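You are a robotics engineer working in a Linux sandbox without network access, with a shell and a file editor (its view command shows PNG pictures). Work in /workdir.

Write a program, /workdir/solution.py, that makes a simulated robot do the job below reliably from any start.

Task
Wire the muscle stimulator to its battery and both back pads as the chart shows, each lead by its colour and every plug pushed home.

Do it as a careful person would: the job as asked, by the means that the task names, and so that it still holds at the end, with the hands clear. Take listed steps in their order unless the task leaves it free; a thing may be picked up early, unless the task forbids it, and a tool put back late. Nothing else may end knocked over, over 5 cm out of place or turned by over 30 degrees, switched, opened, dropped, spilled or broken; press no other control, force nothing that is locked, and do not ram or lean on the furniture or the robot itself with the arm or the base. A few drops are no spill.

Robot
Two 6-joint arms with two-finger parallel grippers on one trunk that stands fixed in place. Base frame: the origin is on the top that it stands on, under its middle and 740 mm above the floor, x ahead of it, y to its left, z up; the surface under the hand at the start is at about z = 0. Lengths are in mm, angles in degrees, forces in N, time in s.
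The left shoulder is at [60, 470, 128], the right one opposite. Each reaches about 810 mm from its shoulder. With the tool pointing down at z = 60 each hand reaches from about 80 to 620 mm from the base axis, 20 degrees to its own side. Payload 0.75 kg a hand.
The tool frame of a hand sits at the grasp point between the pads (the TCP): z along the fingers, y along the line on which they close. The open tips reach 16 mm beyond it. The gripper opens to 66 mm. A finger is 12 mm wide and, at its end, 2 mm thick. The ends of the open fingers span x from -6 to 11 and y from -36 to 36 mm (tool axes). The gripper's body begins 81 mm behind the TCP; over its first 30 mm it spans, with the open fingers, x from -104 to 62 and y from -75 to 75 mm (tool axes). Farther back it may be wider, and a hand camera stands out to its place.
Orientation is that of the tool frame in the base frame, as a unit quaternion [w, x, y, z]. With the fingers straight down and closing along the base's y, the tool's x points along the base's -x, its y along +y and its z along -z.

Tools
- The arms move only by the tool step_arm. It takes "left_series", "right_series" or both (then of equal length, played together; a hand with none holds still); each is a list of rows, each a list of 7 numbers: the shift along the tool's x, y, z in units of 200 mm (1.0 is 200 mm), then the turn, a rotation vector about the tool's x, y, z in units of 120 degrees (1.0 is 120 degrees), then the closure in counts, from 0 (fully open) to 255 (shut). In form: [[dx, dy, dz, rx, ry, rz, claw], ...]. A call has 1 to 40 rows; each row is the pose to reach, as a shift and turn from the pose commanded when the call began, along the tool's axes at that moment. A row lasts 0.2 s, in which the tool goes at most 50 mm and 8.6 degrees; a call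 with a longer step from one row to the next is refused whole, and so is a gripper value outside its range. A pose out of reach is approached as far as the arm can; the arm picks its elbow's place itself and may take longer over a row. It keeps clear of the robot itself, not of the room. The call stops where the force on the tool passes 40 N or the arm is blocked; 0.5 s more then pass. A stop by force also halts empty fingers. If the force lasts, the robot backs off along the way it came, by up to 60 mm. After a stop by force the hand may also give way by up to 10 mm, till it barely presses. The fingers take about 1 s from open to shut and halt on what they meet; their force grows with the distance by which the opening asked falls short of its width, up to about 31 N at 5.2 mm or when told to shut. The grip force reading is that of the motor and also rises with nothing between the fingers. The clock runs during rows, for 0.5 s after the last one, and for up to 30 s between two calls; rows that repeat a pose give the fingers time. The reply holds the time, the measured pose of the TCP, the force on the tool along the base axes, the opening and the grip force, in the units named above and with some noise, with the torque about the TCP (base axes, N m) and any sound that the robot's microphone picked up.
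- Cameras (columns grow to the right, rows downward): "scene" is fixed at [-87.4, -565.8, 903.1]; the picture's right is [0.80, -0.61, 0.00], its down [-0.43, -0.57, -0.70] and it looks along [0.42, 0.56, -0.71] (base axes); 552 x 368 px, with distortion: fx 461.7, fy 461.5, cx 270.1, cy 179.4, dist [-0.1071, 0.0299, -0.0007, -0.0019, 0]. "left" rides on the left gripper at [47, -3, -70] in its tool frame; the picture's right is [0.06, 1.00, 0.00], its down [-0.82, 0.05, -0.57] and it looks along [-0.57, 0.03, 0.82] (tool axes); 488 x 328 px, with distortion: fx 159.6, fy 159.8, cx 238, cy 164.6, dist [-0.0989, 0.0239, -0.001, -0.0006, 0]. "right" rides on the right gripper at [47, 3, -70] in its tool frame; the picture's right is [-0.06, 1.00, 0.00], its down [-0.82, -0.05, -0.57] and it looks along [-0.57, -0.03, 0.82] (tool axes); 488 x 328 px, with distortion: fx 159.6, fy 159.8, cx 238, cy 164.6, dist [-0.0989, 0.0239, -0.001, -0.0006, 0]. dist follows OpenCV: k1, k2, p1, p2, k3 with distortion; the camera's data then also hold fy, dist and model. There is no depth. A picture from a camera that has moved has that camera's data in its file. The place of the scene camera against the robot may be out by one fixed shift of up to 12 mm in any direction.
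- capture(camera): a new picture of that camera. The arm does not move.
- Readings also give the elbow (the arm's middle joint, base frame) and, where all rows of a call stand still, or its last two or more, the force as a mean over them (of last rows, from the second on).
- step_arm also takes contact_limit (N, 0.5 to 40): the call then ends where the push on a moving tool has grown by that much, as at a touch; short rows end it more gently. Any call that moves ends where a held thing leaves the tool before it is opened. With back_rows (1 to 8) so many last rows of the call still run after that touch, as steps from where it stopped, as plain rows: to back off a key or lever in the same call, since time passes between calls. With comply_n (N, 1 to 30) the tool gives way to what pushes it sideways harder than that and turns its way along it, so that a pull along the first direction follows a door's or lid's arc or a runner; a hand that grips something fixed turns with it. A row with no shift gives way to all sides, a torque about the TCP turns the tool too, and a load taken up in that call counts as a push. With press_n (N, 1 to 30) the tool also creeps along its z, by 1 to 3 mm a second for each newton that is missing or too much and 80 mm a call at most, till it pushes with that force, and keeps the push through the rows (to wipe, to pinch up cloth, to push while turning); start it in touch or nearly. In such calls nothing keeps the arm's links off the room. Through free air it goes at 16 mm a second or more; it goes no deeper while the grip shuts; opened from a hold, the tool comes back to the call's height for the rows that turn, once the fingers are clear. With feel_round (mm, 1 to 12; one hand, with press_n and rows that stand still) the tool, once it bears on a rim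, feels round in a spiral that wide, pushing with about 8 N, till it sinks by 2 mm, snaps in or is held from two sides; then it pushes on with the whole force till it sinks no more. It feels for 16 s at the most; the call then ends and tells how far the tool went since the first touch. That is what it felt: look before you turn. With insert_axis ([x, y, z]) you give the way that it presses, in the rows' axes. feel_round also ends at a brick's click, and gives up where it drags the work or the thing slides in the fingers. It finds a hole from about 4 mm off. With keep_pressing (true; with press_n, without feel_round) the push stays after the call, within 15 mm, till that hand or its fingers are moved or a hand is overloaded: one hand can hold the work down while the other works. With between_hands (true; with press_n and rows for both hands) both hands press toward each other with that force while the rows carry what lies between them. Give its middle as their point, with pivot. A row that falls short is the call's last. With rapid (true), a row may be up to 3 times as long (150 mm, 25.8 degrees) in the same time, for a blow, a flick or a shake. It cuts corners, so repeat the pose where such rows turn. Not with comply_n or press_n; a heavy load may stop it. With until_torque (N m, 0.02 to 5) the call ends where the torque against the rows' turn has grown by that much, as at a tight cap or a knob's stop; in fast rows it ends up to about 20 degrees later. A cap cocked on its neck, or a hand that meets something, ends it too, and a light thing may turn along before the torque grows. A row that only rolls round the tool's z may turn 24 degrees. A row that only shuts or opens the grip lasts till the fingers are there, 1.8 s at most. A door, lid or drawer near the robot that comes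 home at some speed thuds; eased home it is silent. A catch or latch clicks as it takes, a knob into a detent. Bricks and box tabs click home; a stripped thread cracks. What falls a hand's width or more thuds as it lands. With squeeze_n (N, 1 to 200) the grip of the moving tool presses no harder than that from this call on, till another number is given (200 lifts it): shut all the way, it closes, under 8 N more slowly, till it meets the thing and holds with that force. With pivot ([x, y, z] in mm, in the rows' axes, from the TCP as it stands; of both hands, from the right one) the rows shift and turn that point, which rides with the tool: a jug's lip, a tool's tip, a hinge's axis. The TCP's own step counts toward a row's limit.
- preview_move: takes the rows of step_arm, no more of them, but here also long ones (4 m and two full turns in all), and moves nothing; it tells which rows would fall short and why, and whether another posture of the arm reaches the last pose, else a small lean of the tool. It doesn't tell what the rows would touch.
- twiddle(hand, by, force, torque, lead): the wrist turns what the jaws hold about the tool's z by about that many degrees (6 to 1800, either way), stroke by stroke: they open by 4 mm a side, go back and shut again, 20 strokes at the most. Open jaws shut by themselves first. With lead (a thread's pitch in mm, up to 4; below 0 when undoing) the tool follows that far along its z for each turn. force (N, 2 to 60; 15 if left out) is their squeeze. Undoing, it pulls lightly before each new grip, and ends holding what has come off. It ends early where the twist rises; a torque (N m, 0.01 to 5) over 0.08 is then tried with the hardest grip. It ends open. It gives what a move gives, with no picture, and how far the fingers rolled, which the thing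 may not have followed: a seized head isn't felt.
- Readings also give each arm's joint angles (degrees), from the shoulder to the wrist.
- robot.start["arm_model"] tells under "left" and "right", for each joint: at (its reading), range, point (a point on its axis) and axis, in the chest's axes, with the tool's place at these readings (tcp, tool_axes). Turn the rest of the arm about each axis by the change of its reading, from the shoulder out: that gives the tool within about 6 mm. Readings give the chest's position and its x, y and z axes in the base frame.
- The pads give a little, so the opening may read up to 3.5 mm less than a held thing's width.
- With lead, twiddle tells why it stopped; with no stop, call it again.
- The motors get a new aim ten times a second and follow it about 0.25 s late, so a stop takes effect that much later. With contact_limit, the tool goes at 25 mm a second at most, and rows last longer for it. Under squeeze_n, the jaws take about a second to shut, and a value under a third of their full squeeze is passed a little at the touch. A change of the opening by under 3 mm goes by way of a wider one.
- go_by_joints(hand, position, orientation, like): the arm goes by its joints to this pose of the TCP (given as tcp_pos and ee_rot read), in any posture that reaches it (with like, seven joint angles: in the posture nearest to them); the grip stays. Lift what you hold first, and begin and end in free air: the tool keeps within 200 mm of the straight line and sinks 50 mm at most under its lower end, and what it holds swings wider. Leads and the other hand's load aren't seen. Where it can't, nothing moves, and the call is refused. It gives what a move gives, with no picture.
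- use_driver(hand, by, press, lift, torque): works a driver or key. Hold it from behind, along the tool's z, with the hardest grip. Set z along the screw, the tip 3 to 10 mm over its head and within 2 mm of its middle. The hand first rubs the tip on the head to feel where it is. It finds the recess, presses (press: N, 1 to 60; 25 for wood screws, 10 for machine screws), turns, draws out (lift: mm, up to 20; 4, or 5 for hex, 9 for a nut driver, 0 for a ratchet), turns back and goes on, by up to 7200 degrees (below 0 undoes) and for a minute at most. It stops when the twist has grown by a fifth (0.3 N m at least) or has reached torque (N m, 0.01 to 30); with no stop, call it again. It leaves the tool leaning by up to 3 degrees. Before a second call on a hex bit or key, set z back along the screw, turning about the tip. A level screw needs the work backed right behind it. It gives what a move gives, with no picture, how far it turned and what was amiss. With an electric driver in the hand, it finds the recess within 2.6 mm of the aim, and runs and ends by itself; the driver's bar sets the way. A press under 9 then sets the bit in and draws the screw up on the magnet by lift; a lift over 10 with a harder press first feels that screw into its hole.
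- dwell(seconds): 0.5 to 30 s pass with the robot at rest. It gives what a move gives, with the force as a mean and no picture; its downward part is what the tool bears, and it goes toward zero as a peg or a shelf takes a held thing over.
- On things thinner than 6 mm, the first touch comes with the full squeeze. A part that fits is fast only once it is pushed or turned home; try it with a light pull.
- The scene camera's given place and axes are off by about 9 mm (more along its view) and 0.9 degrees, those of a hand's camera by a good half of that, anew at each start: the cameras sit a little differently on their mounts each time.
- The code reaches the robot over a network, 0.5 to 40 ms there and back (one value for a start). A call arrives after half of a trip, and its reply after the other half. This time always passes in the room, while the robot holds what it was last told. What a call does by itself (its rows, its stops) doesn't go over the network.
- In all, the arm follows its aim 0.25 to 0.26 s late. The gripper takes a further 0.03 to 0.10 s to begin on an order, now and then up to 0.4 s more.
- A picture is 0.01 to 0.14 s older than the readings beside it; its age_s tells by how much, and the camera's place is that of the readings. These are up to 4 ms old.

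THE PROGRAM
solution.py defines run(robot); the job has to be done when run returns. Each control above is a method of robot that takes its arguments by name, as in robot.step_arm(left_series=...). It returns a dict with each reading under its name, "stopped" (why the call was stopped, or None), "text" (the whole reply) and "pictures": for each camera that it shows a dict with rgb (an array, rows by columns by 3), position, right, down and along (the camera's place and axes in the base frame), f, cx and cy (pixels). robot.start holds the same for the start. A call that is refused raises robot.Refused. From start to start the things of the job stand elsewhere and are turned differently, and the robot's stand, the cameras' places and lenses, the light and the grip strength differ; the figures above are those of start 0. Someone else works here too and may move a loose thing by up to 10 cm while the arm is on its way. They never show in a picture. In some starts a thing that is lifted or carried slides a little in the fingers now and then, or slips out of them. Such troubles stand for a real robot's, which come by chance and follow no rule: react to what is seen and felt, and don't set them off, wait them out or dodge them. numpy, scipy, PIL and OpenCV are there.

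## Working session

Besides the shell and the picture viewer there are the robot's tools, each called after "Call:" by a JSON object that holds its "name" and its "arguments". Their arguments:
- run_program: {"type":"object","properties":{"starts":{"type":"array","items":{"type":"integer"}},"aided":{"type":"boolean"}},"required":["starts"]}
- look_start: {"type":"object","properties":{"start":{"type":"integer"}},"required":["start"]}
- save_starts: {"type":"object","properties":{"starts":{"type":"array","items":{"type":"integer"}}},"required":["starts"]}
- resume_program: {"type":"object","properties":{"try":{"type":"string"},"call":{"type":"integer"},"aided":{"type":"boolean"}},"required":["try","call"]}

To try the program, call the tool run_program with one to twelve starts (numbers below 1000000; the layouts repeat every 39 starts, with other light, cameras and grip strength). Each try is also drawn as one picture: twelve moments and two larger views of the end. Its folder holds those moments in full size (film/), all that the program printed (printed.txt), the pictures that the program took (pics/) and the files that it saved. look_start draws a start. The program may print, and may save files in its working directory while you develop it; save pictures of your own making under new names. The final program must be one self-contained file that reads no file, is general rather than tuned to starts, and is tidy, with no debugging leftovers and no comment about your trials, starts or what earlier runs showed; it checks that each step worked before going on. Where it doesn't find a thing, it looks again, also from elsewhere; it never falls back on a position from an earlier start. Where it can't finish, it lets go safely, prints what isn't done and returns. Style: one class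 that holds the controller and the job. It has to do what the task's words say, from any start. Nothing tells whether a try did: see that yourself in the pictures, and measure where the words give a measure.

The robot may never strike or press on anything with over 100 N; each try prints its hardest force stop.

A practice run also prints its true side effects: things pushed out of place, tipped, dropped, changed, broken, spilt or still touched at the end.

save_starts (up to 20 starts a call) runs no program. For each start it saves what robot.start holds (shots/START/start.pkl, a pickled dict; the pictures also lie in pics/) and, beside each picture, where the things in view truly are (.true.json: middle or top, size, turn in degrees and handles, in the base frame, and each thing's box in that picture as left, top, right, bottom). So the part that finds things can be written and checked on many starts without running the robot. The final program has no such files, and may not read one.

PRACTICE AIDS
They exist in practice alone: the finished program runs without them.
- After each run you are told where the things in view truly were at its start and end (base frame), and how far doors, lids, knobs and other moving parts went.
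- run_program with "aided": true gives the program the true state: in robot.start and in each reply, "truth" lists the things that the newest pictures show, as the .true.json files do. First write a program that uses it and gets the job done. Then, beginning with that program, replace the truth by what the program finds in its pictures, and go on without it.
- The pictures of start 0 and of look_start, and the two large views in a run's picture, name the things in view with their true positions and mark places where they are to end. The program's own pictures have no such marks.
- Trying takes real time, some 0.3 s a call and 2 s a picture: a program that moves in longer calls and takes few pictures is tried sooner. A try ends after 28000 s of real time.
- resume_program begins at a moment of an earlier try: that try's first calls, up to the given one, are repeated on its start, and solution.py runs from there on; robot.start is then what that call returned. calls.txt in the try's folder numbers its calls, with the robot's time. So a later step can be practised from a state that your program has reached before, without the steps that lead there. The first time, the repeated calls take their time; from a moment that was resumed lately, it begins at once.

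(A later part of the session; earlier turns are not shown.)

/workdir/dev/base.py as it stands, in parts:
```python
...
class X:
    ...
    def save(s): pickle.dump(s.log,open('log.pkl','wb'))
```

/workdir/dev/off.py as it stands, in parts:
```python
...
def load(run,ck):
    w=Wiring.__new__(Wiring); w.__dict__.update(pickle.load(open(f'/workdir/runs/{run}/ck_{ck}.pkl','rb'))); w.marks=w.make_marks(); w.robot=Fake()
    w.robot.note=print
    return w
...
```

Call:
{"name": "run_program", "arguments": {"starts": [177,178,179,180,181,182,183,184,185,186,187,188], "aided": false}}

```text
start 177: the program ran to its end; ended at 571 s after 523 calls; force stops 0; side effects: none; picture: runs/033_start177/film.png
truly, at the start (base frame, mm): green lead middle [185.0, -39.0, 3.0]; green plug middle [202.0, 225.0, 8.0], turned -3.0 degrees; green plug middle [166.0, -302.0, 8.0], turned 175.0 degrees; red lead middle [273.0, -36.0, 3.0]; red plug middle [253.0, 227.0, 8.0], turned 4.0 degrees; red plug middle [292.0, -297.0, 8.0], turned -177.0 degrees; black lead middle [269.0, 96.0, 3.0]; black plug middle [264.0, 357.0, 8.0], turned 2.0 degrees; black plug middle [262.0, -165.0, 8.0], turned 179.0 degrees; blue lead middle [325.0, -2.0, 3.0]; blue plug middle [310.0, 262.0, 8.0], turned -177.0 degrees; blue plug middle [343.0, -265.0, 8.0], turned 4.0 degrees; yellow lead middle [348.0, 96.0, 3.0]; yellow plug middle [337.0, 360.0, 8.0], turned -178.0 degrees; yellow plug middle [361.0, -168.0, 8.0], turned 4.0 degrees; battery box middle [483.0, 176.0, 40.0], turned -94.0 degrees
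truly, at the end (base frame, mm): green lead middle [292.0, -144.0, 16.0]; green plug middle [423.0, -54.0, 40.0], turned -89.0 degrees; green plug middle [423.0, -260.0, 40.0], turned -92.0 degrees; red lead middle [295.0, 148.0, 18.0]; red plug middle [411.0, 292.0, 40.0], turned 97.0 degrees; red plug middle [423.0, 42.0, 40.0], turned -90.0 degrees; black lead middle [292.0, 139.0, 19.0]; black plug middle [419.0, 180.0, 40.0], turned 86.0 degrees; black plug middle [421.0, 90.0, 40.0], turned -92.0 degrees; blue lead middle [347.0, -89.0, 15.0]; blue plug middle [424.0, -102.0, 40.0], turned 90.0 degrees; blue plug middle [423.0, -200.0, 40.0], turned 90.0 degrees; yellow lead middle [312.0, 159.0, 14.0]; yellow plug middle [404.0, 351.0, 40.0], turned -81.0 degrees; yellow plug middle [424.0, -6.0, 40.0], turned 95.0 degrees; ridged roller middle [295.0, -424.0, 24.0], turned -90.0 degrees
All ten plugs are home.

start 178: the program ran to its end; ended at 594 s after 554 calls; force stops 0; side effects: none; picture: runs/033_start178/film.png
truly, at the start (base frame, mm): green lead middle [163.0, 107.0, 3.0]; green plug middle [187.0, 370.0, 8.0], turned -5.0 degrees; green plug middle [137.0, -155.0, 8.0], turned 174.0 degrees; red lead middle [235.0, -36.0, 3.0]; red plug middle [227.0, 228.0, 8.0], turned 131.0 degrees; red plug middle [242.0, -299.0, 8.0], turned 165.0 degrees; black lead middle [295.0, 100.0, 3.0]; black plug middle [285.0, 361.0, 8.0], turned 3.0 degrees; black plug middle [301.0, -162.0, 8.0], turned -179.0 degrees; blue lead middle [349.0, 34.0, 3.0]; blue plug middle [332.0, 279.0, 8.0], turned -22.0 degrees; blue plug middle [385.0, -217.0, 8.0], turned -180.0 degrees; yellow lead middle [362.0, 140.0, 3.0]; yellow plug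 middle [344.0, 399.0, 8.0], turned 3.0 degrees; yellow plug middle [360.0, -118.0, 8.0], turned -174.0 degrees; battery box middle [485.0, 228.0, 40.0], turned -90.0 degrees
truly, at the end (base frame, mm): green lead middle [292.0, -98.0, 16.0]; green plug middle [424.0, -4.0, 40.0], turned -89.0 degrees; green plug middle [418.0, -217.0, 40.0], turned -86.0 degrees; red lead middle [310.0, 173.0, 20.0]; red plug middle [424.0, 330.0, 40.0], turned 90.0 degrees; red plug middle [424.0, 92.0, 40.0], turned 90.0 degrees; black lead middle [309.0, 150.0, 19.0]; black plug middle [420.0, 229.0, 41.0], turned 89.0 degrees; black plug middle [421.0, 140.0, 40.0], turned 92.0 degrees; blue lead middle [340.0, -23.0, 18.0]; blue plug middle [423.0, -52.0, 40.0], turned -89.0 degrees; blue plug middle [414.0, -157.0, 40.0], turned 95.0 degrees; yellow lead middle [336.0, 187.0, 17.0]; yellow plug middle [423.0, 390.0, 40.0], turned 84.0 degrees; yellow plug middle [424.0, 44.0, 40.0], turned 91.0 degrees; smooth roller middle [295.0, -430.0, 24.0], turned -90.0 degrees
All ten plugs are home.

start 179: the program ran to its end; ended at 570 s after 538 calls; force stops 0; side effects: none; picture: runs/033_start179/film.png
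truly, at the start (base frame, mm): green lead middle [213.0, 152.0, 3.0]; green plug middle [262.0, 412.0, 8.0], turned -10.0 degrees; green plug middle [161.0, -106.0, 8.0], turned 168.0 degrees; red lead middle [219.0, -93.0, 3.0]; red plug middle [224.0, 171.0, 8.0], turned 148.0 degrees; red plug middle [213.0, -357.0, 8.0], turned 161.0 degrees; black lead middle [281.0, 49.0, 3.0]; black plug middle [280.0, 311.0, 8.0], turned 1.0 degrees; black plug middle [279.0, -213.0, 8.0], turned 179.0 degrees; blue lead middle [365.0, -9.0, 3.0]; blue plug middle [352.0, 255.0, 8.0], turned -178.0 degrees; blue plug middle [380.0, -272.0, 8.0], turned 4.0 degrees; yellow lead middle [385.0, 108.0, 3.0]; yellow plug middle [382.0, 372.0, 8.0], turned 180.0 degrees; yellow plug middle [394.0, -156.0, 8.0], turned 0.0 degrees; battery box middle [468.0, 171.0, 40.0], turned -86.0 degrees
truly, at the end (base frame, mm): green lead middle [286.0, -137.0, 16.0]; green plug middle [404.0, -58.0, 40.0], turned -91.0 degrees; green plug middle [423.0, -260.0, 40.0], turned -90.0 degrees; red lead middle [291.0, 144.0, 18.0]; red plug middle [423.0, 280.0, 40.0], turned 91.0 degrees; red plug middle [407.0, 38.0, 40.0], turned -92.0 degrees; black lead middle [293.0, 114.0, 17.0]; black plug middle [406.0, 168.0, 40.0], turned 93.0 degrees; black plug middle [405.0, 86.0, 40.0], turned -93.0 degrees; blue lead middle [336.0, -96.0, 16.0]; blue plug middle [402.0, -106.0, 40.0], turned 88.0 degrees; blue plug middle [424.0, -200.0, 40.0], turned 90.0 degrees; yellow lead middle [313.0, 160.0, 14.0]; yellow plug middle [423.0, 340.0, 40.0], turned 81.0 degrees; yellow plug middle [405.0, -10.0, 40.0], turned 89.0 degrees; ridged roller middle [295.0, -424.0, 24.0], turned -90.0 degrees
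All ten plugs are home.

start 180: the program ran to its end; ended at 517 s after 486 calls; force stops 0; side effects: none; picture: runs/033_start180/film.png
truly, at the start (base frame, mm): green lead middle [220.0, 102.0, 3.0]; green plug middle [193.0, 364.0, 8.0], turned 8.0 degrees; green plug middle [304.0, -142.0, 8.0], turned -140.0 degrees; red lead middle [208.0, -10.0, 3.0]; red plug middle [188.0, 253.0, 8.0], turned -177.0 degrees; red plug middle [229.0, -273.0, 8.0], turned 6.0 degrees; black lead middle [318.0, 157.0, 3.0]; black plug middle [354.0, 410.0, 8.0], turned 176.0 degrees; black plug middle [184.0, -30.0, 8.0], turned -70.0 degrees; blue lead middle [352.0, -69.0, 4.0]; blue plug middle [359.0, 196.0, 8.0], turned 3.0 degrees; blue plug middle [332.0, -332.0, 8.0], turned -6.0 degrees; yellow lead middle [352.0, 36.0, 3.0]; yellow plug middle [386.0, 298.0, 8.0], turned 170.0 degrees; yellow plug middle [301.0, -222.0, 8.0], turned -13.0 degrees; muscle stimulator middle [476.0, -8.0, 43.0], turned -87.0 degrees
truly, at the end (base frame, mm): green lead middle [290.0, -145.0, 16.0]; green plug middle [417.0, -60.0, 40.0], turned -85.0 degrees; green plug middle [424.0, -261.0, 40.0], turned -96.0 degrees; red lead middle [290.0, 162.0, 15.0]; red plug middle [422.0, 281.0, 40.0], turned -91.0 degrees; red plug middle [412.0, 36.0, 40.0], turned -88.0 degrees; black lead middle [362.0, 177.0, 17.0]; black plug middle [416.0, 181.0, 40.0], turned -93.0 degrees; black plug middle [407.0, 83.0, 40.0], turned 102.0 degrees; blue lead middle [308.0, -118.0, 18.0]; blue plug middle [421.0, -108.0, 40.0], turned -86.0 degrees; blue plug middle [423.0, -201.0, 40.0], turned -89.0 degrees; yellow lead middle [340.0, 141.0, 16.0]; yellow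 plug middle [422.0, 340.0, 40.0], turned -91.0 degrees; yellow plug middle [415.0, -12.0, 40.0], turned -93.0 degrees; ridged roller middle [295.0, -424.0, 24.0], turned -90.0 degrees
All ten plugs are home.

start 181: the program ran to its end; ended at 815 s after 736 calls; force stops 0; side effects: none; picture: runs/033_start181/film.png
truly, at the start (base frame, mm): green lead middle [198.0, 242.0, 3.0]; green plug middle [218.0, 505.0, 8.0], turned -4.0 degrees; green plug middle [176.0, -21.0, 8.0], turned 175.0 degrees; red lead middle [236.0, 31.0, 3.0]; red plug middle [185.0, 291.0, 8.0], turned 11.0 degrees; red plug middle [285.0, -228.0, 8.0], turned -167.0 degrees; black lead middle [262.0, 235.0, 3.0]; black plug middle [284.0, 496.0, 8.0], turned -4.0 degrees; black plug middle [240.0, -25.0, 8.0], turned 174.0 degrees; blue lead middle [282.0, 107.0, 3.0]; blue plug middle [308.0, 366.0, 8.0], turned 162.0 degrees; blue plug middle [313.0, -153.0, 8.0], turned 17.0 degrees; yellow lead middle [318.0, 203.0, 3.0]; yellow plug middle [321.0, 467.0, 8.0], turned 179.0 degrees; yellow plug middle [316.0, -61.0, 8.0], turned 0.0 degrees; ball roller middle [245.0, -437.0, 24.0], turned -90.0 degrees
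truly, at the end (base frame, mm): green lead middle [276.0, -33.0, 37.0]; green plug middle [372.0, 38.0, 40.0], turned -90.0 degrees; green plug middle [373.0, -163.0, 40.0], turned -91.0 degrees; red lead middle [304.0, 192.0, 35.0]; red plug middle [373.0, 380.0, 40.0], turned 90.0 degrees; red plug middle [373.0, 134.0, 40.0], turned 90.0 degrees; black lead middle [237.0, 215.0, 19.0]; black plug middle [371.0, 279.0, 41.0], turned -91.0 degrees; black plug middle [370.0, 181.0, 40.0], turned -90.0 degrees; blue lead middle [285.0, 16.0, 18.0]; blue plug middle [372.0, -10.0, 40.0], turned -72.0 degrees; blue plug middle [374.0, -103.0, 40.0], turned -89.0 degrees; yellow lead middle [271.0, 255.0, 15.0]; yellow plug middle [373.0, 440.0, 40.0], turned -89.0 degrees; yellow plug middle [373.0, 86.0, 40.0], turned -94.0 degrees; ball roller middle [245.0, -437.0, 24.0], turned -90.0 degrees
Setback: the blue plug is not in the fingers.
All ten plugs are home.

start 182: the program ran to its end; ended at 705 s after 630 calls; force stops 0; side effects: none; picture: runs/033_start182/film.png
truly, at the start (base frame, mm): green lead middle [166.0, 15.0, 3.0]; green plug middle [185.0, -248.0, 8.0], turned -176.0 degrees; red lead middle [284.0, -127.0, 3.0]; red plug middle [258.0, 136.0, 8.0], turned 134.0 degrees; red plug middle [309.0, -390.0, 8.0], turned 170.0 degrees; black lead middle [351.0, 93.0, 3.0]; black plug middle [387.0, 351.0, 8.0], turned -8.0 degrees; black plug middle [307.0, -162.0, 8.0], turned 176.0 degrees; blue lead middle [337.0, -57.0, 3.0]; blue plug middle [308.0, 205.0, 8.0], turned -168.0 degrees; blue plug middle [319.0, -317.0, 8.0], turned -8.0 degrees; yellow lead middle [316.0, 32.0, 3.0]; yellow plug middle [340.0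, 284.0, 8.0], turned 176.0 degrees; yellow plug middle [323.0, -223.0, 8.0], turned -11.0 degrees; battery box middle [478.0, 128.0, 40.0], turned -86.0 degrees; left back pad middle [468.0, 270.0, 48.0], turned -88.0 degrees
truly, at the end (base frame, mm): green lead middle [286.0, -194.0, 25.0]; green plug middle [422.0, -103.0, 40.0], turned 90.0 degrees; green plug middle [408.0, -317.0, 40.0], turned -86.0 degrees; red lead middle [298.0, 113.0, 19.0]; red plug middle [423.0, 243.0, 40.0], turned 90.0 degrees; red plug middle [423.0, -7.0, 40.0], turned 87.0 degrees; black lead middle [307.0, 51.0, 14.0]; black plug middle [421.0, 129.0, 41.0], turned 90.0 degrees; black plug middle [421.0, 40.0, 40.0], turned 90.0 degrees; blue lead middle [335.0, -135.0, 18.0]; blue plug middle [422.0, -151.0, 40.0], turned 90.0 degrees; yellow lead middle [341.0, 99.0, 19.0]; yellow plug middle [422.0, 303.0, 40.0], turned 90.0 degrees; yellow plug middle [423.0, -55.0, 40.0], turned 89.0 degrees; ridged roller middle [295.0, -474.0, 24.0], turned -90.0 degrees; smooth roller middle [295.0, -530.0, 24.0], turned -90.0 degrees
All ten plugs are home.

start 183: the program ran to its end; ended at 643 s after 588 calls; force stops 0; side effects: none; picture: runs/033_start183/film.png
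truly, at the start (base frame, mm): green lead middle [197.0, 27.0, 3.0]; green plug middle [215.0, 290.0, 8.0], turned -3.0 degrees; green plug middle [177.0, -236.0, 8.0], turned 175.0 degrees; red lead middle [252.0, -45.0, 3.0]; red plug middle [252.0, 219.0, 8.0], turned 129.0 degrees; red plug middle [251.0, -309.0, 8.0], turned 163.0 degrees; black lead middle [306.0, 36.0, 3.0]; black plug middle [301.0, 297.0, 8.0], turned 2.0 degrees; black plug middle [309.0, -226.0, 8.0], turned 180.0 degrees; blue lead middle [375.0, -89.0, 3.0]; blue plug middle [396.0, 174.0, 8.0], turned 175.0 degrees; blue plug middle [356.0, -352.0, 8.0], turned -3.0 degrees; yellow lead middle [356.0, -6.0, 3.0]; yellow plug middle [363.0, 258.0, 8.0], turned 178.0 degrees; yellow plug middle [351.0, -270.0, 8.0], turned 0.0 degrees; battery box middle [482.0, 130.0, 40.0], turned -86.0 degrees
truly, at the end (base frame, mm): green lead middle [276.0, -181.0, 20.0]; green plug middle [392.0, -98.0, 40.0], turned -91.0 degrees; green plug middle [412.0, -310.0, 40.0], turned -87.0 degrees; red lead middle [293.0, 111.0, 17.0]; red plug middle [423.0, 244.0, 40.0], turned 90.0 degrees; red plug middle [393.0, -2.0, 40.0], turned 95.0 degrees; black lead middle [309.0, 52.0, 19.0]; black plug middle [419.0, 126.0, 40.0], turned 93.0 degrees; black plug middle [390.0, 45.0, 40.0], turned -90.0 degrees; blue lead middle [277.0, -177.0, 18.0]; blue plug middle [392.0, -146.0, 40.0], turned -90.0 degrees; blue plug middle [408.0, -250.0, 40.0], turned -86.0 degrees; yellow lead middle [312.0, 120.0, 14.0]; yellow plug middle [424.0, 304.0, 40.0], turned -93.0 degrees; yellow plug middle [393.0, -50.0, 40.0], turned -91.0 degrees; ridged roller middle [295.0, -474.0, 24.0], turned -90.0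 degrees
All ten plugs are home.

start 184: the program ran to its end; ended at 597 s after 539 calls; force stops 0; side effects: none; picture: runs/033_start184/film.png
truly, at the start (base frame, mm): green lead middle [235.0, 144.0, 3.0]; green plug middle [250.0, 404.0, 8.0], turned -5.0 degrees; green plug middle [194.0, -109.0, 8.0], turned 157.0 degrees; red lead middle [224.0, -57.0, 3.0]; red plug middle [321.0, 171.0, 8.0], turned -37.0 degrees; red plug middle [206.0, -313.0, 8.0], turned 177.0 degrees; black lead middle [359.0, 181.0, 3.0]; black plug middle [405.0, 438.0, 8.0], turned 170.0 degrees; black plug middle [291.0, -68.0, 8.0], turned -31.0 degrees; blue lead middle [320.0, -90.0, 3.0]; blue plug middle [343.0, 172.0, 8.0], turned 171.0 degrees; blue plug middle [305.0, -354.0, 8.0], turned -2.0 degrees; yellow lead middle [386.0, 89.0, 3.0]; yellow plug middle [400.0, 352.0, 8.0], turned 176.0 degrees; yellow plug middle [373.0, -175.0, 8.0], turned -2.0 degrees; muscle stimulator middle [477.0, -8.0, 43.0], turned -88.0 degrees
truly, at the end (base frame, mm): green lead middle [289.0, -138.0, 17.0]; green plug middle [417.0, -58.0, 40.0], turned -80.0 degrees; green plug middle [422.0, -258.0, 40.0], turned -92.0 degrees; red lead middle [292.0, 168.0, 15.0]; red plug middle [423.0, 281.0, 40.0], turned -87.0 degrees; red plug middle [414.0, 38.0, 40.0], turned -89.0 degrees; black lead middle [334.0, 176.0, 17.0]; black plug middle [405.0, 170.0, 40.0], turned -91.0 degrees; black plug middle [410.0, 85.0, 40.0], turned 95.0 degrees; blue lead middle [295.0, -129.0, 17.0]; blue plug middle [419.0, -106.0, 40.0], turned -88.0 degrees; blue plug middle [421.0, -198.0, 40.0], turned -89.0 degrees; yellow lead middle [317.0, 168.0, 15.0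]; yellow plug middle [422.0, 341.0, 40.0], turned -92.0 degrees; yellow plug middle [416.0, -10.0, 40.0], turned 94.0 degrees; ridged roller middle [295.0, -424.0, 24.0], turned -90.0 degrees
Setback: no room to lay the blue plug down.
All ten plugs are home.

start 185: the program ran to its end; ended at 739 s after 730 calls; force stops 0; side effects: none; picture: runs/033_start185/film.png
truly, at the start (base frame, mm): green lead middle [183.0, 120.0, 3.0]; green plug middle [193.0, 381.0, 8.0], turned 0.0 degrees; green plug middle [172.0, -139.0, 8.0], turned 169.0 degrees; red lead middle [208.0, -2.0, 4.0]; red plug middle [170.0, 259.0, 9.0], turned -2.0 degrees; red plug middle [238.0, -264.0, 8.0], turned -166.0 degrees; black lead middle [263.0, 87.0, 3.0]; black plug middle [269.0, 347.0, 8.0], turned -179.0 degrees; black plug middle [194.0, -154.0, 8.0], turned -40.0 degrees; blue lead middle [304.0, 15.0, 3.0]; blue plug middle [329.0, 278.0, 8.0], turned 174.0 degrees; blue plug middle [280.0, -249.0, 8.0], turned -6.0 degrees; yellow lead middle [372.0, 132.0, 3.0]; yellow plug middle [363.0, 395.0, 8.0], turned -179.0 degrees; yellow plug middle [383.0, -132.0, 8.0], turned 3.0 degrees; muscle stimulator middle [477.0, 46.0, 43.0], turned -89.0 degrees
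truly, at the end (base frame, mm): green lead middle [293.0, -87.0, 17.0]; green plug middle [422.0, 0.0, 40.0], turned -85.0 degrees; green plug middle [423.0, -211.0, 40.0], turned -91.0 degrees; red lead middle [309.0, 189.0, 21.0]; red plug middle [415.0, 335.0, 40.0], turned 95.0 degrees; red plug middle [423.0, 96.0, 40.0], turned 89.0 degrees; black lead middle [341.0, 168.0, 17.0]; black plug middle [422.0, 233.0, 40.0], turned -91.0 degrees; black plug middle [421.0, 144.0, 40.0], turned 89.0 degrees; blue lead middle [318.0, -35.0, 20.0]; blue plug middle [421.0, -48.0, 40.0], turned -89.0 degrees; blue plug middle [423.0, -152.0, 40.0], turned -91.0 degrees; yellow lead middle [332.0, 192.0, 15.0]; yellow plug middle [408.0, 394.0, 40.0], turned -84.0 degrees; yellow plug middle [422.0, 48.0, 40.0], turned 94.0 degrees; smooth roller middle [295.0, -430.0, 24.0], turned -90.0 degrees
Setback: the black plug did not go into socket OUT.
All ten plugs are home.

start 186: the program ran to its end; ended at 530 s after 516 calls; force stops 0; side effects: none; picture: runs/033_start186/film.png
truly, at the start (base frame, mm): green lead middle [208.0, 225.0, 3.0]; green plug middle [265.0, 482.0, 8.0], turned -12.0 degrees; green plug middle [142.0, -29.0, 8.0], turned 161.0 degrees; red lead middle [162.0, 91.0, 3.0]; red plug middle [204.0, 351.0, 8.0], turned -9.0 degrees; red plug middle [117.0, -170.0, 8.0], turned 170.0 degrees; black lead middle [252.0, 138.0, 3.0]; black plug middle [268.0, 397.0, 8.0], turned 170.0 degrees; black plug middle [253.0, -122.0, 8.0], turned -3.0 degrees; blue lead middle [241.0, 40.0, 3.0]; blue plug middle [292.0, 294.0, 8.0], turned 169.0 degrees; blue plug middle [222.0, -220.0, 8.0], turned -6.0 degrees; yellow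 lead middle [311.0, 68.0, 3.0]; yellow plug middle [305.0, 332.0, 8.0], turned -179.0 degrees; yellow plug middle [319.0, -196.0, 8.0], turned 3.0 degrees; cork pad middle [405.0, -480.0, 14.0], turned -90.0 degrees
truly, at the end (base frame, mm): green lead middle [266.0, -54.0, 17.0]; green plug middle [374.0, -4.0, 40.0], turned -88.0 degrees; green plug middle [372.0, -210.0, 40.0], turned -92.0 degrees; red lead middle [260.0, 174.0, 17.0]; red plug middle [372.0, 331.0, 40.0], turned 90.0 degrees; red plug middle [373.0, 92.0, 40.0], turned -90.0 degrees; black lead middle [284.0, 150.0, 16.0]; black plug middle [370.0, 227.0, 40.0], turned 91.0 degrees; black plug middle [371.0, 140.0, 40.0], turned 88.0 degrees; blue lead middle [243.0, -68.0, 16.0]; blue plug middle [374.0, -52.0, 40.0], turned 78.0 degrees; blue plug middle [371.0, -150.0, 40.0], turned -88.0 degrees; yellow lead middle [310.0, 188.0, 18.0]; yellow plug middle [370.0, 391.0, 40.0], turned -90.0 degrees; yellow plug middle [374.0, 44.0, 40.0], turned 88.0 degrees; smooth roller middle [245.0, -430.0, 24.0], turned -90.0 degrees
All ten plugs are home.

start 187: the program ran to its end; ended at 615 s after 559 calls; force stops 0; side effects: none; picture: runs/033_start187/film.png
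truly, at the start (base frame, mm): green lead middle [213.0, -4.0, 3.0]; green plug middle [208.0, 259.0, 8.0], turned 2.0 degrees; green plug middle [217.0, -268.0, 8.0], turned -180.0 degrees; red lead middle [271.0, -50.0, 3.0]; red plug middle [268.0, 214.0, 8.0], turned 129.0 degrees; red plug middle [274.0, -314.0, 8.0], turned 165.0 degrees; black lead middle [327.0, 88.0, 4.0]; black plug middle [338.0, 348.0, 8.0], turned -2.0 degrees; black plug middle [303.0, -170.0, 8.0], turned 170.0 degrees; blue lead middle [330.0, -83.0, 3.0]; blue plug middle [334.0, 178.0, 8.0], turned -171.0 degrees; blue plug middle [326.0, -346.0, 8.0], turned 1.0 degrees; yellow lead middle [387.0, -34.0, 3.0]; yellow plug middle [387.0, 230.0, 8.0], turned 179.0 degrees; yellow plug middle [390.0, -298.0, 8.0], turned 1.0 degrees; battery box middle [485.0, 178.0, 40.0], turned -90.0 degrees
truly, at the end (base frame, mm): green lead middle [284.0, -142.0, 15.0]; green plug middle [399.0, -52.0, 40.0], turned -88.0 degrees; green plug middle [424.0, -263.0, 40.0], turned -97.0 degrees; red lead middle [283.0, 150.0, 19.0]; red plug middle [409.0, 294.0, 40.0], turned 84.0 degrees; red plug middle [398.0, 44.0, 40.0], turned -104.0 degrees; black lead middle [326.0, 137.0, 23.0]; black plug middle [421.0, 178.0, 40.0], turned 89.0 degrees; black plug middle [395.0, 92.0, 40.0], turned -90.0 degrees; blue lead middle [360.0, -157.0, 22.0]; blue plug middle [400.0, -100.0, 40.0], turned -89.0 degrees; blue plug middle [424.0, -203.0, 40.0], turned -90.0 degrees; yellow lead middle [333.0, 156.0, 19.0]; yellow plug middle [415.0, 353.0, 40.0], turned 84.0 degrees; yellow plug middle [398.0, -4.0, 40.0], turned 91.0 degrees; ridged roller middle [295.0, -424.0, 24.0], turned -90.0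 degrees
All ten plugs are home.

start 188: the program ran to its end; ended at 572 s after 551 calls; force stops 0; side effects: none; picture: runs/033_start188/film.png
truly, at the start (base frame, mm): green lead middle [187.0, 102.0, 3.0]; green plug middle [171.0, 365.0, 8.0], turned 6.0 degrees; green plug middle [213.0, -160.0, 8.0], turned -170.0 degrees; red lead middle [242.0, -59.0, 3.0]; red plug middle [260.0, 195.0, 8.0], turned -22.0 degrees; red plug middle [282.0, -318.0, 8.0], turned -170.0 degrees; black lead middle [283.0, 72.0, 3.0]; black plug middle [271.0, 334.0, 8.0], turned 3.0 degrees; black plug middle [292.0, -190.0, 8.0], turned -179.0 degrees; blue lead middle [358.0, -36.0, 3.0]; blue plug middle [334.0, 226.0, 8.0], turned -175.0 degrees; blue plug middle [398.0, -297.0, 8.0], turned 8.0 degrees; yellow lead middle [378.0, 68.0, 3.0]; yellow plug middle [363.0, 332.0, 8.0], turned -174.0 degrees; yellow plug middle [411.0, -193.0, 8.0], turned 18.0 degrees; left back pad middle [465.0, 317.0, 48.0], turned -87.0 degrees
truly, at the end (base frame, mm): green lead middle [294.0, -139.0, 16.0]; green plug middle [424.0, -54.0, 40.0], turned -89.0 degrees; red lead middle [286.0, 170.0, 16.0]; red plug middle [404.0, 284.0, 40.0], turned 93.0 degrees; red plug middle [422.0, 42.0, 40.0], turned -91.0 degrees; black lead middle [290.0, 121.0, 16.0]; black plug middle [419.0, 176.0, 41.0], turned 103.0 degrees; black plug middle [421.0, 90.0, 40.0], turned -92.0 degrees; blue lead middle [349.0, -106.0, 17.0]; blue plug middle [424.0, -102.0, 40.0], turned 90.0 degrees; blue plug middle [423.0, -201.0, 40.0], turned 89.0 degrees; yellow lead middle [318.0, 144.0, 14.0]; yellow plug middle [400.0, 344.0, 40.0], turned 85.0 degrees;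 yellow plug middle [424.0, -6.0, 40.0], turned 90.0 degrees; ridged roller middle [295.0, -424.0, 24.0], turned -90.0 degrees; smooth roller middle [295.0, -480.0, 24.0], turned -90.0 degrees
All ten plugs are home.
```

```bash
cd /workdir; ls runs/033_start185 runs/033_start185/pics | head -12; head -c 400 runs/033_start185/pics/050_*.json; echo; cat > dev/t97.py <<'E'
import glob,json,sys,numpy as np
for f in sorted(glob.glob('/workdir/runs/%s/pics/*.json'%sys.argv[1]))[int(sys.argv[2]):int(sys.argv[3])]:
    d=json.load(open(f)); print(f.split('/')[-1][:5],np.int32(d['position']).tolist(),end='; ')
E
python3 dev/t97.py 033_start185 20 200
```

```text
runs/033_start185:
calls.txt
film
film.png
pics
printed.txt
solution.py

runs/033_start185/pics:
000_left.json
000_left.png
000_right.json
{"position": [310.3, 30.5, 109.9], "right": [-0.0661, 0.9755, 0.2098], "down": [0.6471, -0.1181, 0.7531], "along": [0.7596, 0.1857, -0.6235], "f": 159.6, "cx": 238.0, "cy": 164.6, "fy": 159.8, "dist": [-0.0989, 0.0239, -0.001, -0.0006, 0], "model": "radial", "age_s": 0.106}
044_r [279, 22, 164]; 047_r [288, 30, 109]; 050_r [310, 30, 109]; 053_r [319, 30, 109]; 079_r [300, 15, 159]; 083_l [323, 206, 145]; 086_l [323, 201, 99]; 092_l [322, 187, 165]; 094_l [281, -30, 162]; 099_l [290, -38, 101]; 102_l [313, -37, 106]; 104_l [323, -36, 105]; 132_l [305, -22, 167]; 134_l [203, -75, 141]; 139_l [214, -79, 93]; 144_l [214, -64, 156]; 147_l [195, -50, 145]; 152_l [282, 111, 159]; 155_l [292, 134, 109]; 157_l [314, 135, 111]; 160_l [324, 136, 109]; 178_l [304, 135, 166]; 183_r [216, -193, 149]; 186_r [216, -187, 99]; 191_r [216, -173, 167]; 194_r [192, 1, 221]; 200_r [171, 1, 164]; 204_l [172, 38, 145]; 209_l [193, 42, 112]; 215_l [195, 40, 179]; 217_l [201, 120, 222]; 224_l [193, 2, 175];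 226_l [177, 19, 145]; 231_l [174, 18, 96]; 236_l [162, 14, 164]; 238_l [158, 38, 163]; 241_l [283, 63, 163]; 245_l [287, 86, 105]; 247_l [308, 86, 103]; 249_l [316, 87, 103]; 273_l [314, 92, 166]; 278_l [214, 307, 148]; 282_l [193, 305, 99]; 287_l [190, 290, 170]; 289_l [285, 21, 161]; 291_l [226, 22, 152]; 295_l [295, 0, 103]; 300_l [317, 0, 107]; 304_l [328, 0, 109]; 325_l [308, -4, 164]; 327_l [285, 25, 158]; 330_l [289, 380, 225]; 331_r [208, -141, 250]; 334_l [218, 385, 239]; 335_r [215, -133, 236]; 337_l [212, 393, 253]; 338_r [287, -130, 226]; 341_r [288, -179, 147]; 343_r [286, -175, 99]; 349_r [291, -161, 166]; 352_r [273, -164, 162]; 355_r [283, -123, 107]; 357_r [305, -123, 110]; 359_r [315, -125, 110]; 385_r [303, -140, 164]; 389_l [379, 345, 148]; 391_l [380, 343, 99]; 396_l [383, 330, 168]; 398_l [276, 366, 164]; 401_l [287, 380, 109]; 403_l [308, 381, 109]; 405_l [317, 383, 109]; 421_l [299, 392, 167]; 425_r [149, -76, 148]; 427_r [147, -70, 98]; 435_r [143, -56, 163]; 437_r [277, -174, 163]; 440_r [216, -174, 155]; 443_r [165, -152, 183]; 446_r [285, -183, 110]; 448_r [306, -187, 109]; 450_r [315, -188, 109]; 472_r [310, -207, 167]; 474_r [283, -239, 160]; 479_l [307, 410, 147]; 482_l [318, 412, 98]; 487_l [325, 425, 167]; 490_l [288, 251, 162]; 492_l [229, 251, 155]; 495_l [305, 219, 110]; 497_l [325, 219, 108]; 500_l [333, 220, 108]; 516_l [328, 222, 107]; 518_l [333, 222, 108]; 531_l [328, 222, 105]; 533_l [335, 222, 110]; 546_l [331, 224, 108]; 548_l [334, 221, 110]; 562_l [331, 225, 110]; 564_l [335, 224, 110]; 577_l [331, 226, 110]; 579_l [334, 225, 110]; 590_l [331, 221, 110]; 592_l [335, 224, 110]; 604_l [331, 225, 105]; 606_l [335, 223, 110]; 618_l [330, 225, 113]; 622_l [289, 287, 221]; 628_l [275, 224, 167]; 631_l [190, 193, 147]; 634_l [187,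 185, 98]; 639_l [187, 171, 166]; 643_l [283, 359, 163]; 646_l [224, 359, 156]; 649_l [289, 319, 107]; 651_l [314, 321, 108]; 653_l [321, 322, 109]; 670_l [306, 332, 170]; 672_l [291, 215, 148]; 675_l [297, 246, 147]; 680_l [406, 246, 154]; 682_l [416, 245, 103]; 687_l [423, 248, 171]; 689_l [422, 274, 170]; 693_l [291, 255, 163]; 695_l [232, 256, 156]; 700_l [183, 279, 184]; 703_l [311, 228, 112]; 705_l [334, 228, 112]; 707_l [342, 229, 112]; 727_l [315, 230, 166]; 729_l [287, 259, 159]; 731_l [223, 204, 161]; 753_l [316, 229, 167]; 755_l [300, 391, 168]; 757_l [273, 424, 160]; 759_l [304, 334, 164]; 761_l [277, 362, 159]; 763_l [311, 228, 167]; 765_l [313, 140, 165]; 767_l [311, 92, 164]; 769_l [311, 43, 166]; 772_r [308, 0, 165]; 774_r [309, -46, 160]; 776_r [310, -150, 167]; 778_r [283, -180, 159]; 780_r [310, -211, 166]; 
```

```bash
cd /workdir; md5sum solution.py; wc -l solution.py; ls runs | grep '^033'; ls runs/033_start182/pics | grep png | tail -12; ls runs/033_start188/pics | grep png | tail -12; cat runs/033_start182/printed.txt; cat runs/033_start188/printed.txt; cat runs/033_start185/printed.txt
```

```text
b15f7434ea42506c5cef7a9dacf088f6  solution.py
1787 solution.py
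033_start177
033_start178
033_start179
033_start180
033_start181
033_start182
033_start183
033_start184
033_start185
033_start186
033_start187
033_start188
656_left.png
658_left.png
660_left.png
663_right.png
665_right.png
667_right.png
669_right.png
671_right.png
673_right.png
675_right.png
677_right.png
679_right.png
572_left.png
574_left.png
576_left.png
578_left.png
580_left.png
583_right.png
585_right.png
587_right.png
589_right.png
591_right.png
594_right.png
596_right.png
All ten plugs are home.
All ten plugs are home.
Setback: the black plug did not go into socket OUT.
All ten plugs are home.
```

```bash
cd /workdir; python3 -c "
from PIL import Image
import numpy as np
for r,ns in (('182',['663','665','667','669','671','673','675','677','679']),('188',['583','585','587','589','591','594','596'])):
    ims=[np.array(Image.open(f'runs/033_start{r}/pics/{n}_right.png').convert('RGB'))[::-1,::-1] for n in ns]
    while len(ims)%3: ims.append(np.zeros_like(ims[0]))
    M=np.vstack([np.hstack(ims[i:i+3]) for i in range(0,len(ims),3)])
    Image.fromarray(M).save(f'/tmp/end{r}.png')
"; ls runs/033_start182 runs/033_start182/film
```

```text
runs/033_start182:
calls.txt
film
film.png
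pics
printed.txt
solution.py

runs/033_start182/film:
00_0s.png
01_46s.png
02_70s.png
03_104s.png
04_129s.png
05_185s.png
06_231s.png
07_320s.png
08_394s.png
09_543s.png
10_635s.png
11_705s.png
```

View /tmp/end182.png

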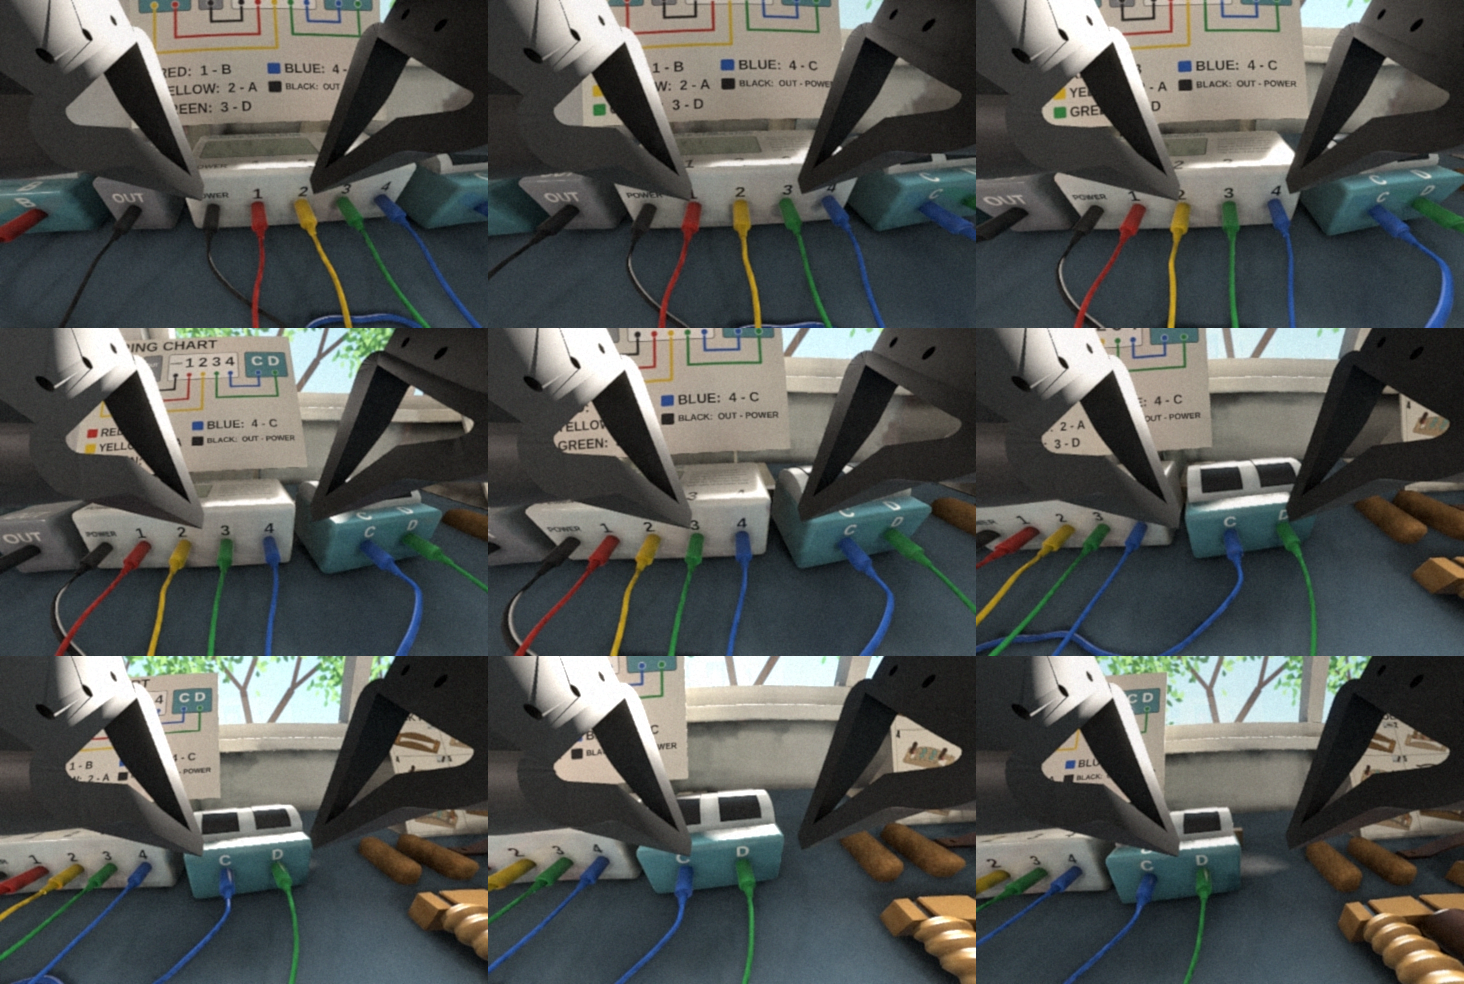

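View /tmp/end188.png

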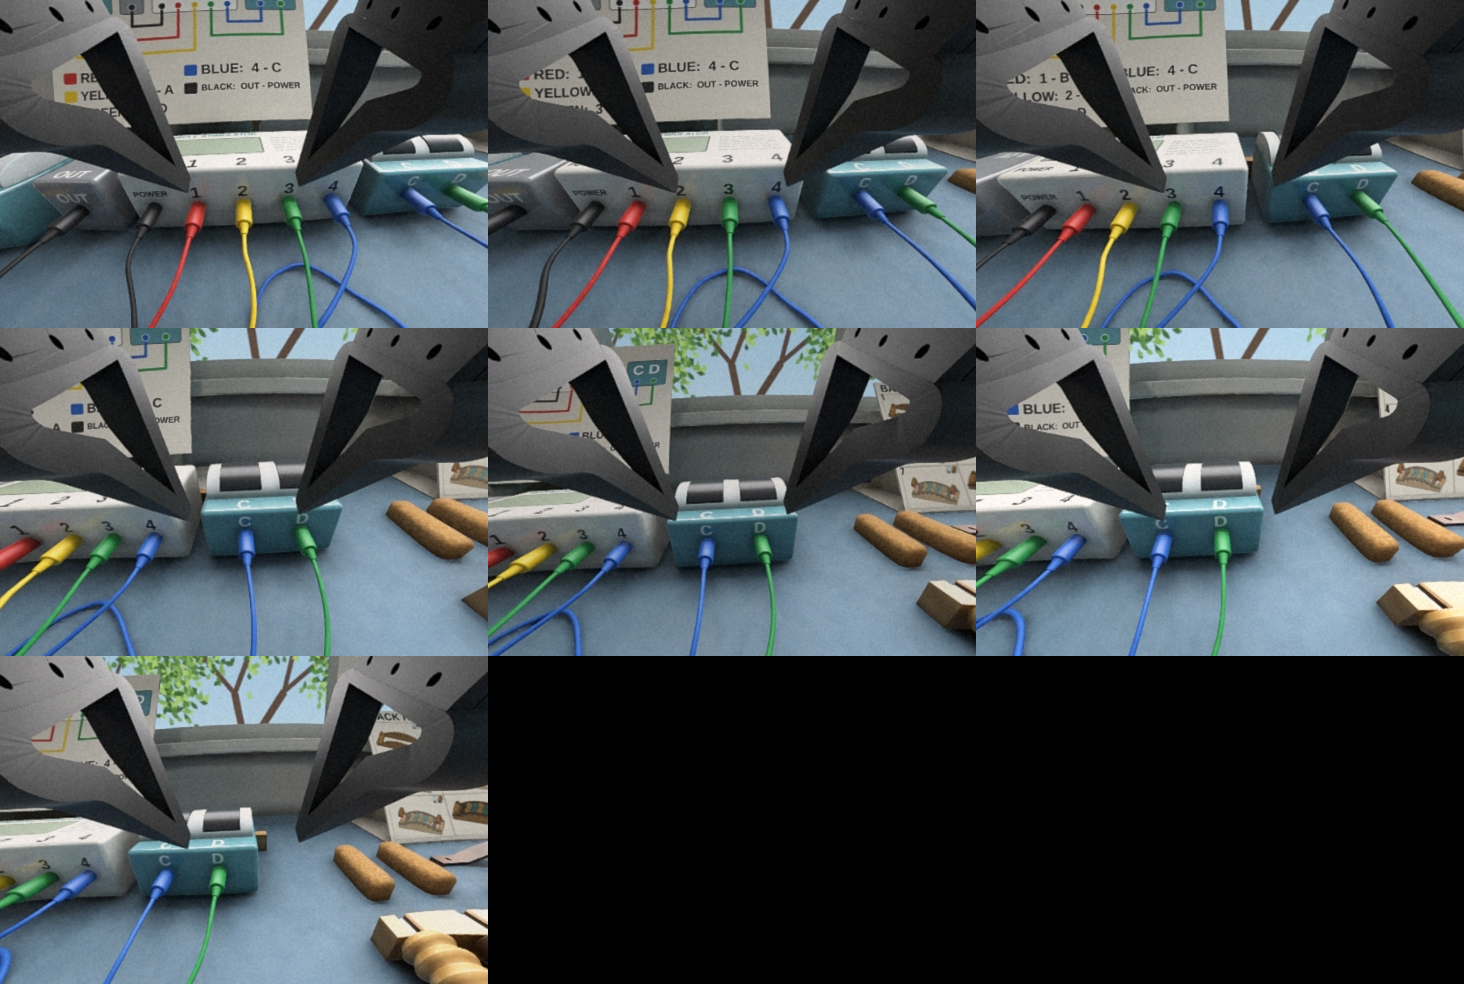

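```bash
cd /workdir; python3 -c "
from PIL import Image, ImageDraw
import numpy as np
ns='487,495,500,516,518,533,548,579,606,618,622'.split(',')
ims=[]
for n in ns:
    im=Image.fromarray(np.array(Image.open(f'runs/033_start185/pics/{n}_left.png').convert('RGB'))[::-1,::-1].copy())
    ImageDraw.Draw(im).text((4,310),n,fill=(255,255,0))
    ims.append(np.array(im))
while len(ims)%3: ims.append(np.zeros_like(ims[0]))
M=np.vstack([np.hstack(ims[i:i+3]) for i in range(0,len(ims),3)])
Image.fromarray(M).save('/tmp/s185.png')
"; ls runs/033_start185/pics | grep left.png | awk -F_ '$1>=440 && $1<=720' | tr '\n' ' '; cat runs/033_start181/printed.txt runs/033_start184/printed.txt
```

```text
479_left.png 482_left.png 487_left.png 490_left.png 492_left.png 495_left.png 497_left.png 500_left.png 516_left.png 518_left.png 531_left.png 533_left.png 546_left.png 548_left.png 562_left.png 564_left.png 577_left.png 579_left.png 590_left.png 592_left.png 604_left.png 606_left.png 618_left.png 622_left.png 628_left.png 631_left.png 634_left.png 639_left.png 643_left.png 646_left.png 649_left.png 651_left.png 653_left.png 670_left.png 672_left.png 675_left.png 680_left.png 682_left.png 687_left.png 689_left.png 693_left.png 695_left.png 700_left.png 703_left.png 705_left.png 707_left.png Setback: the blue plug is not in the fingers.
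All ten plugs are home.
Setback: no room to lay the blue plug down.
All ten plugs are home.
```

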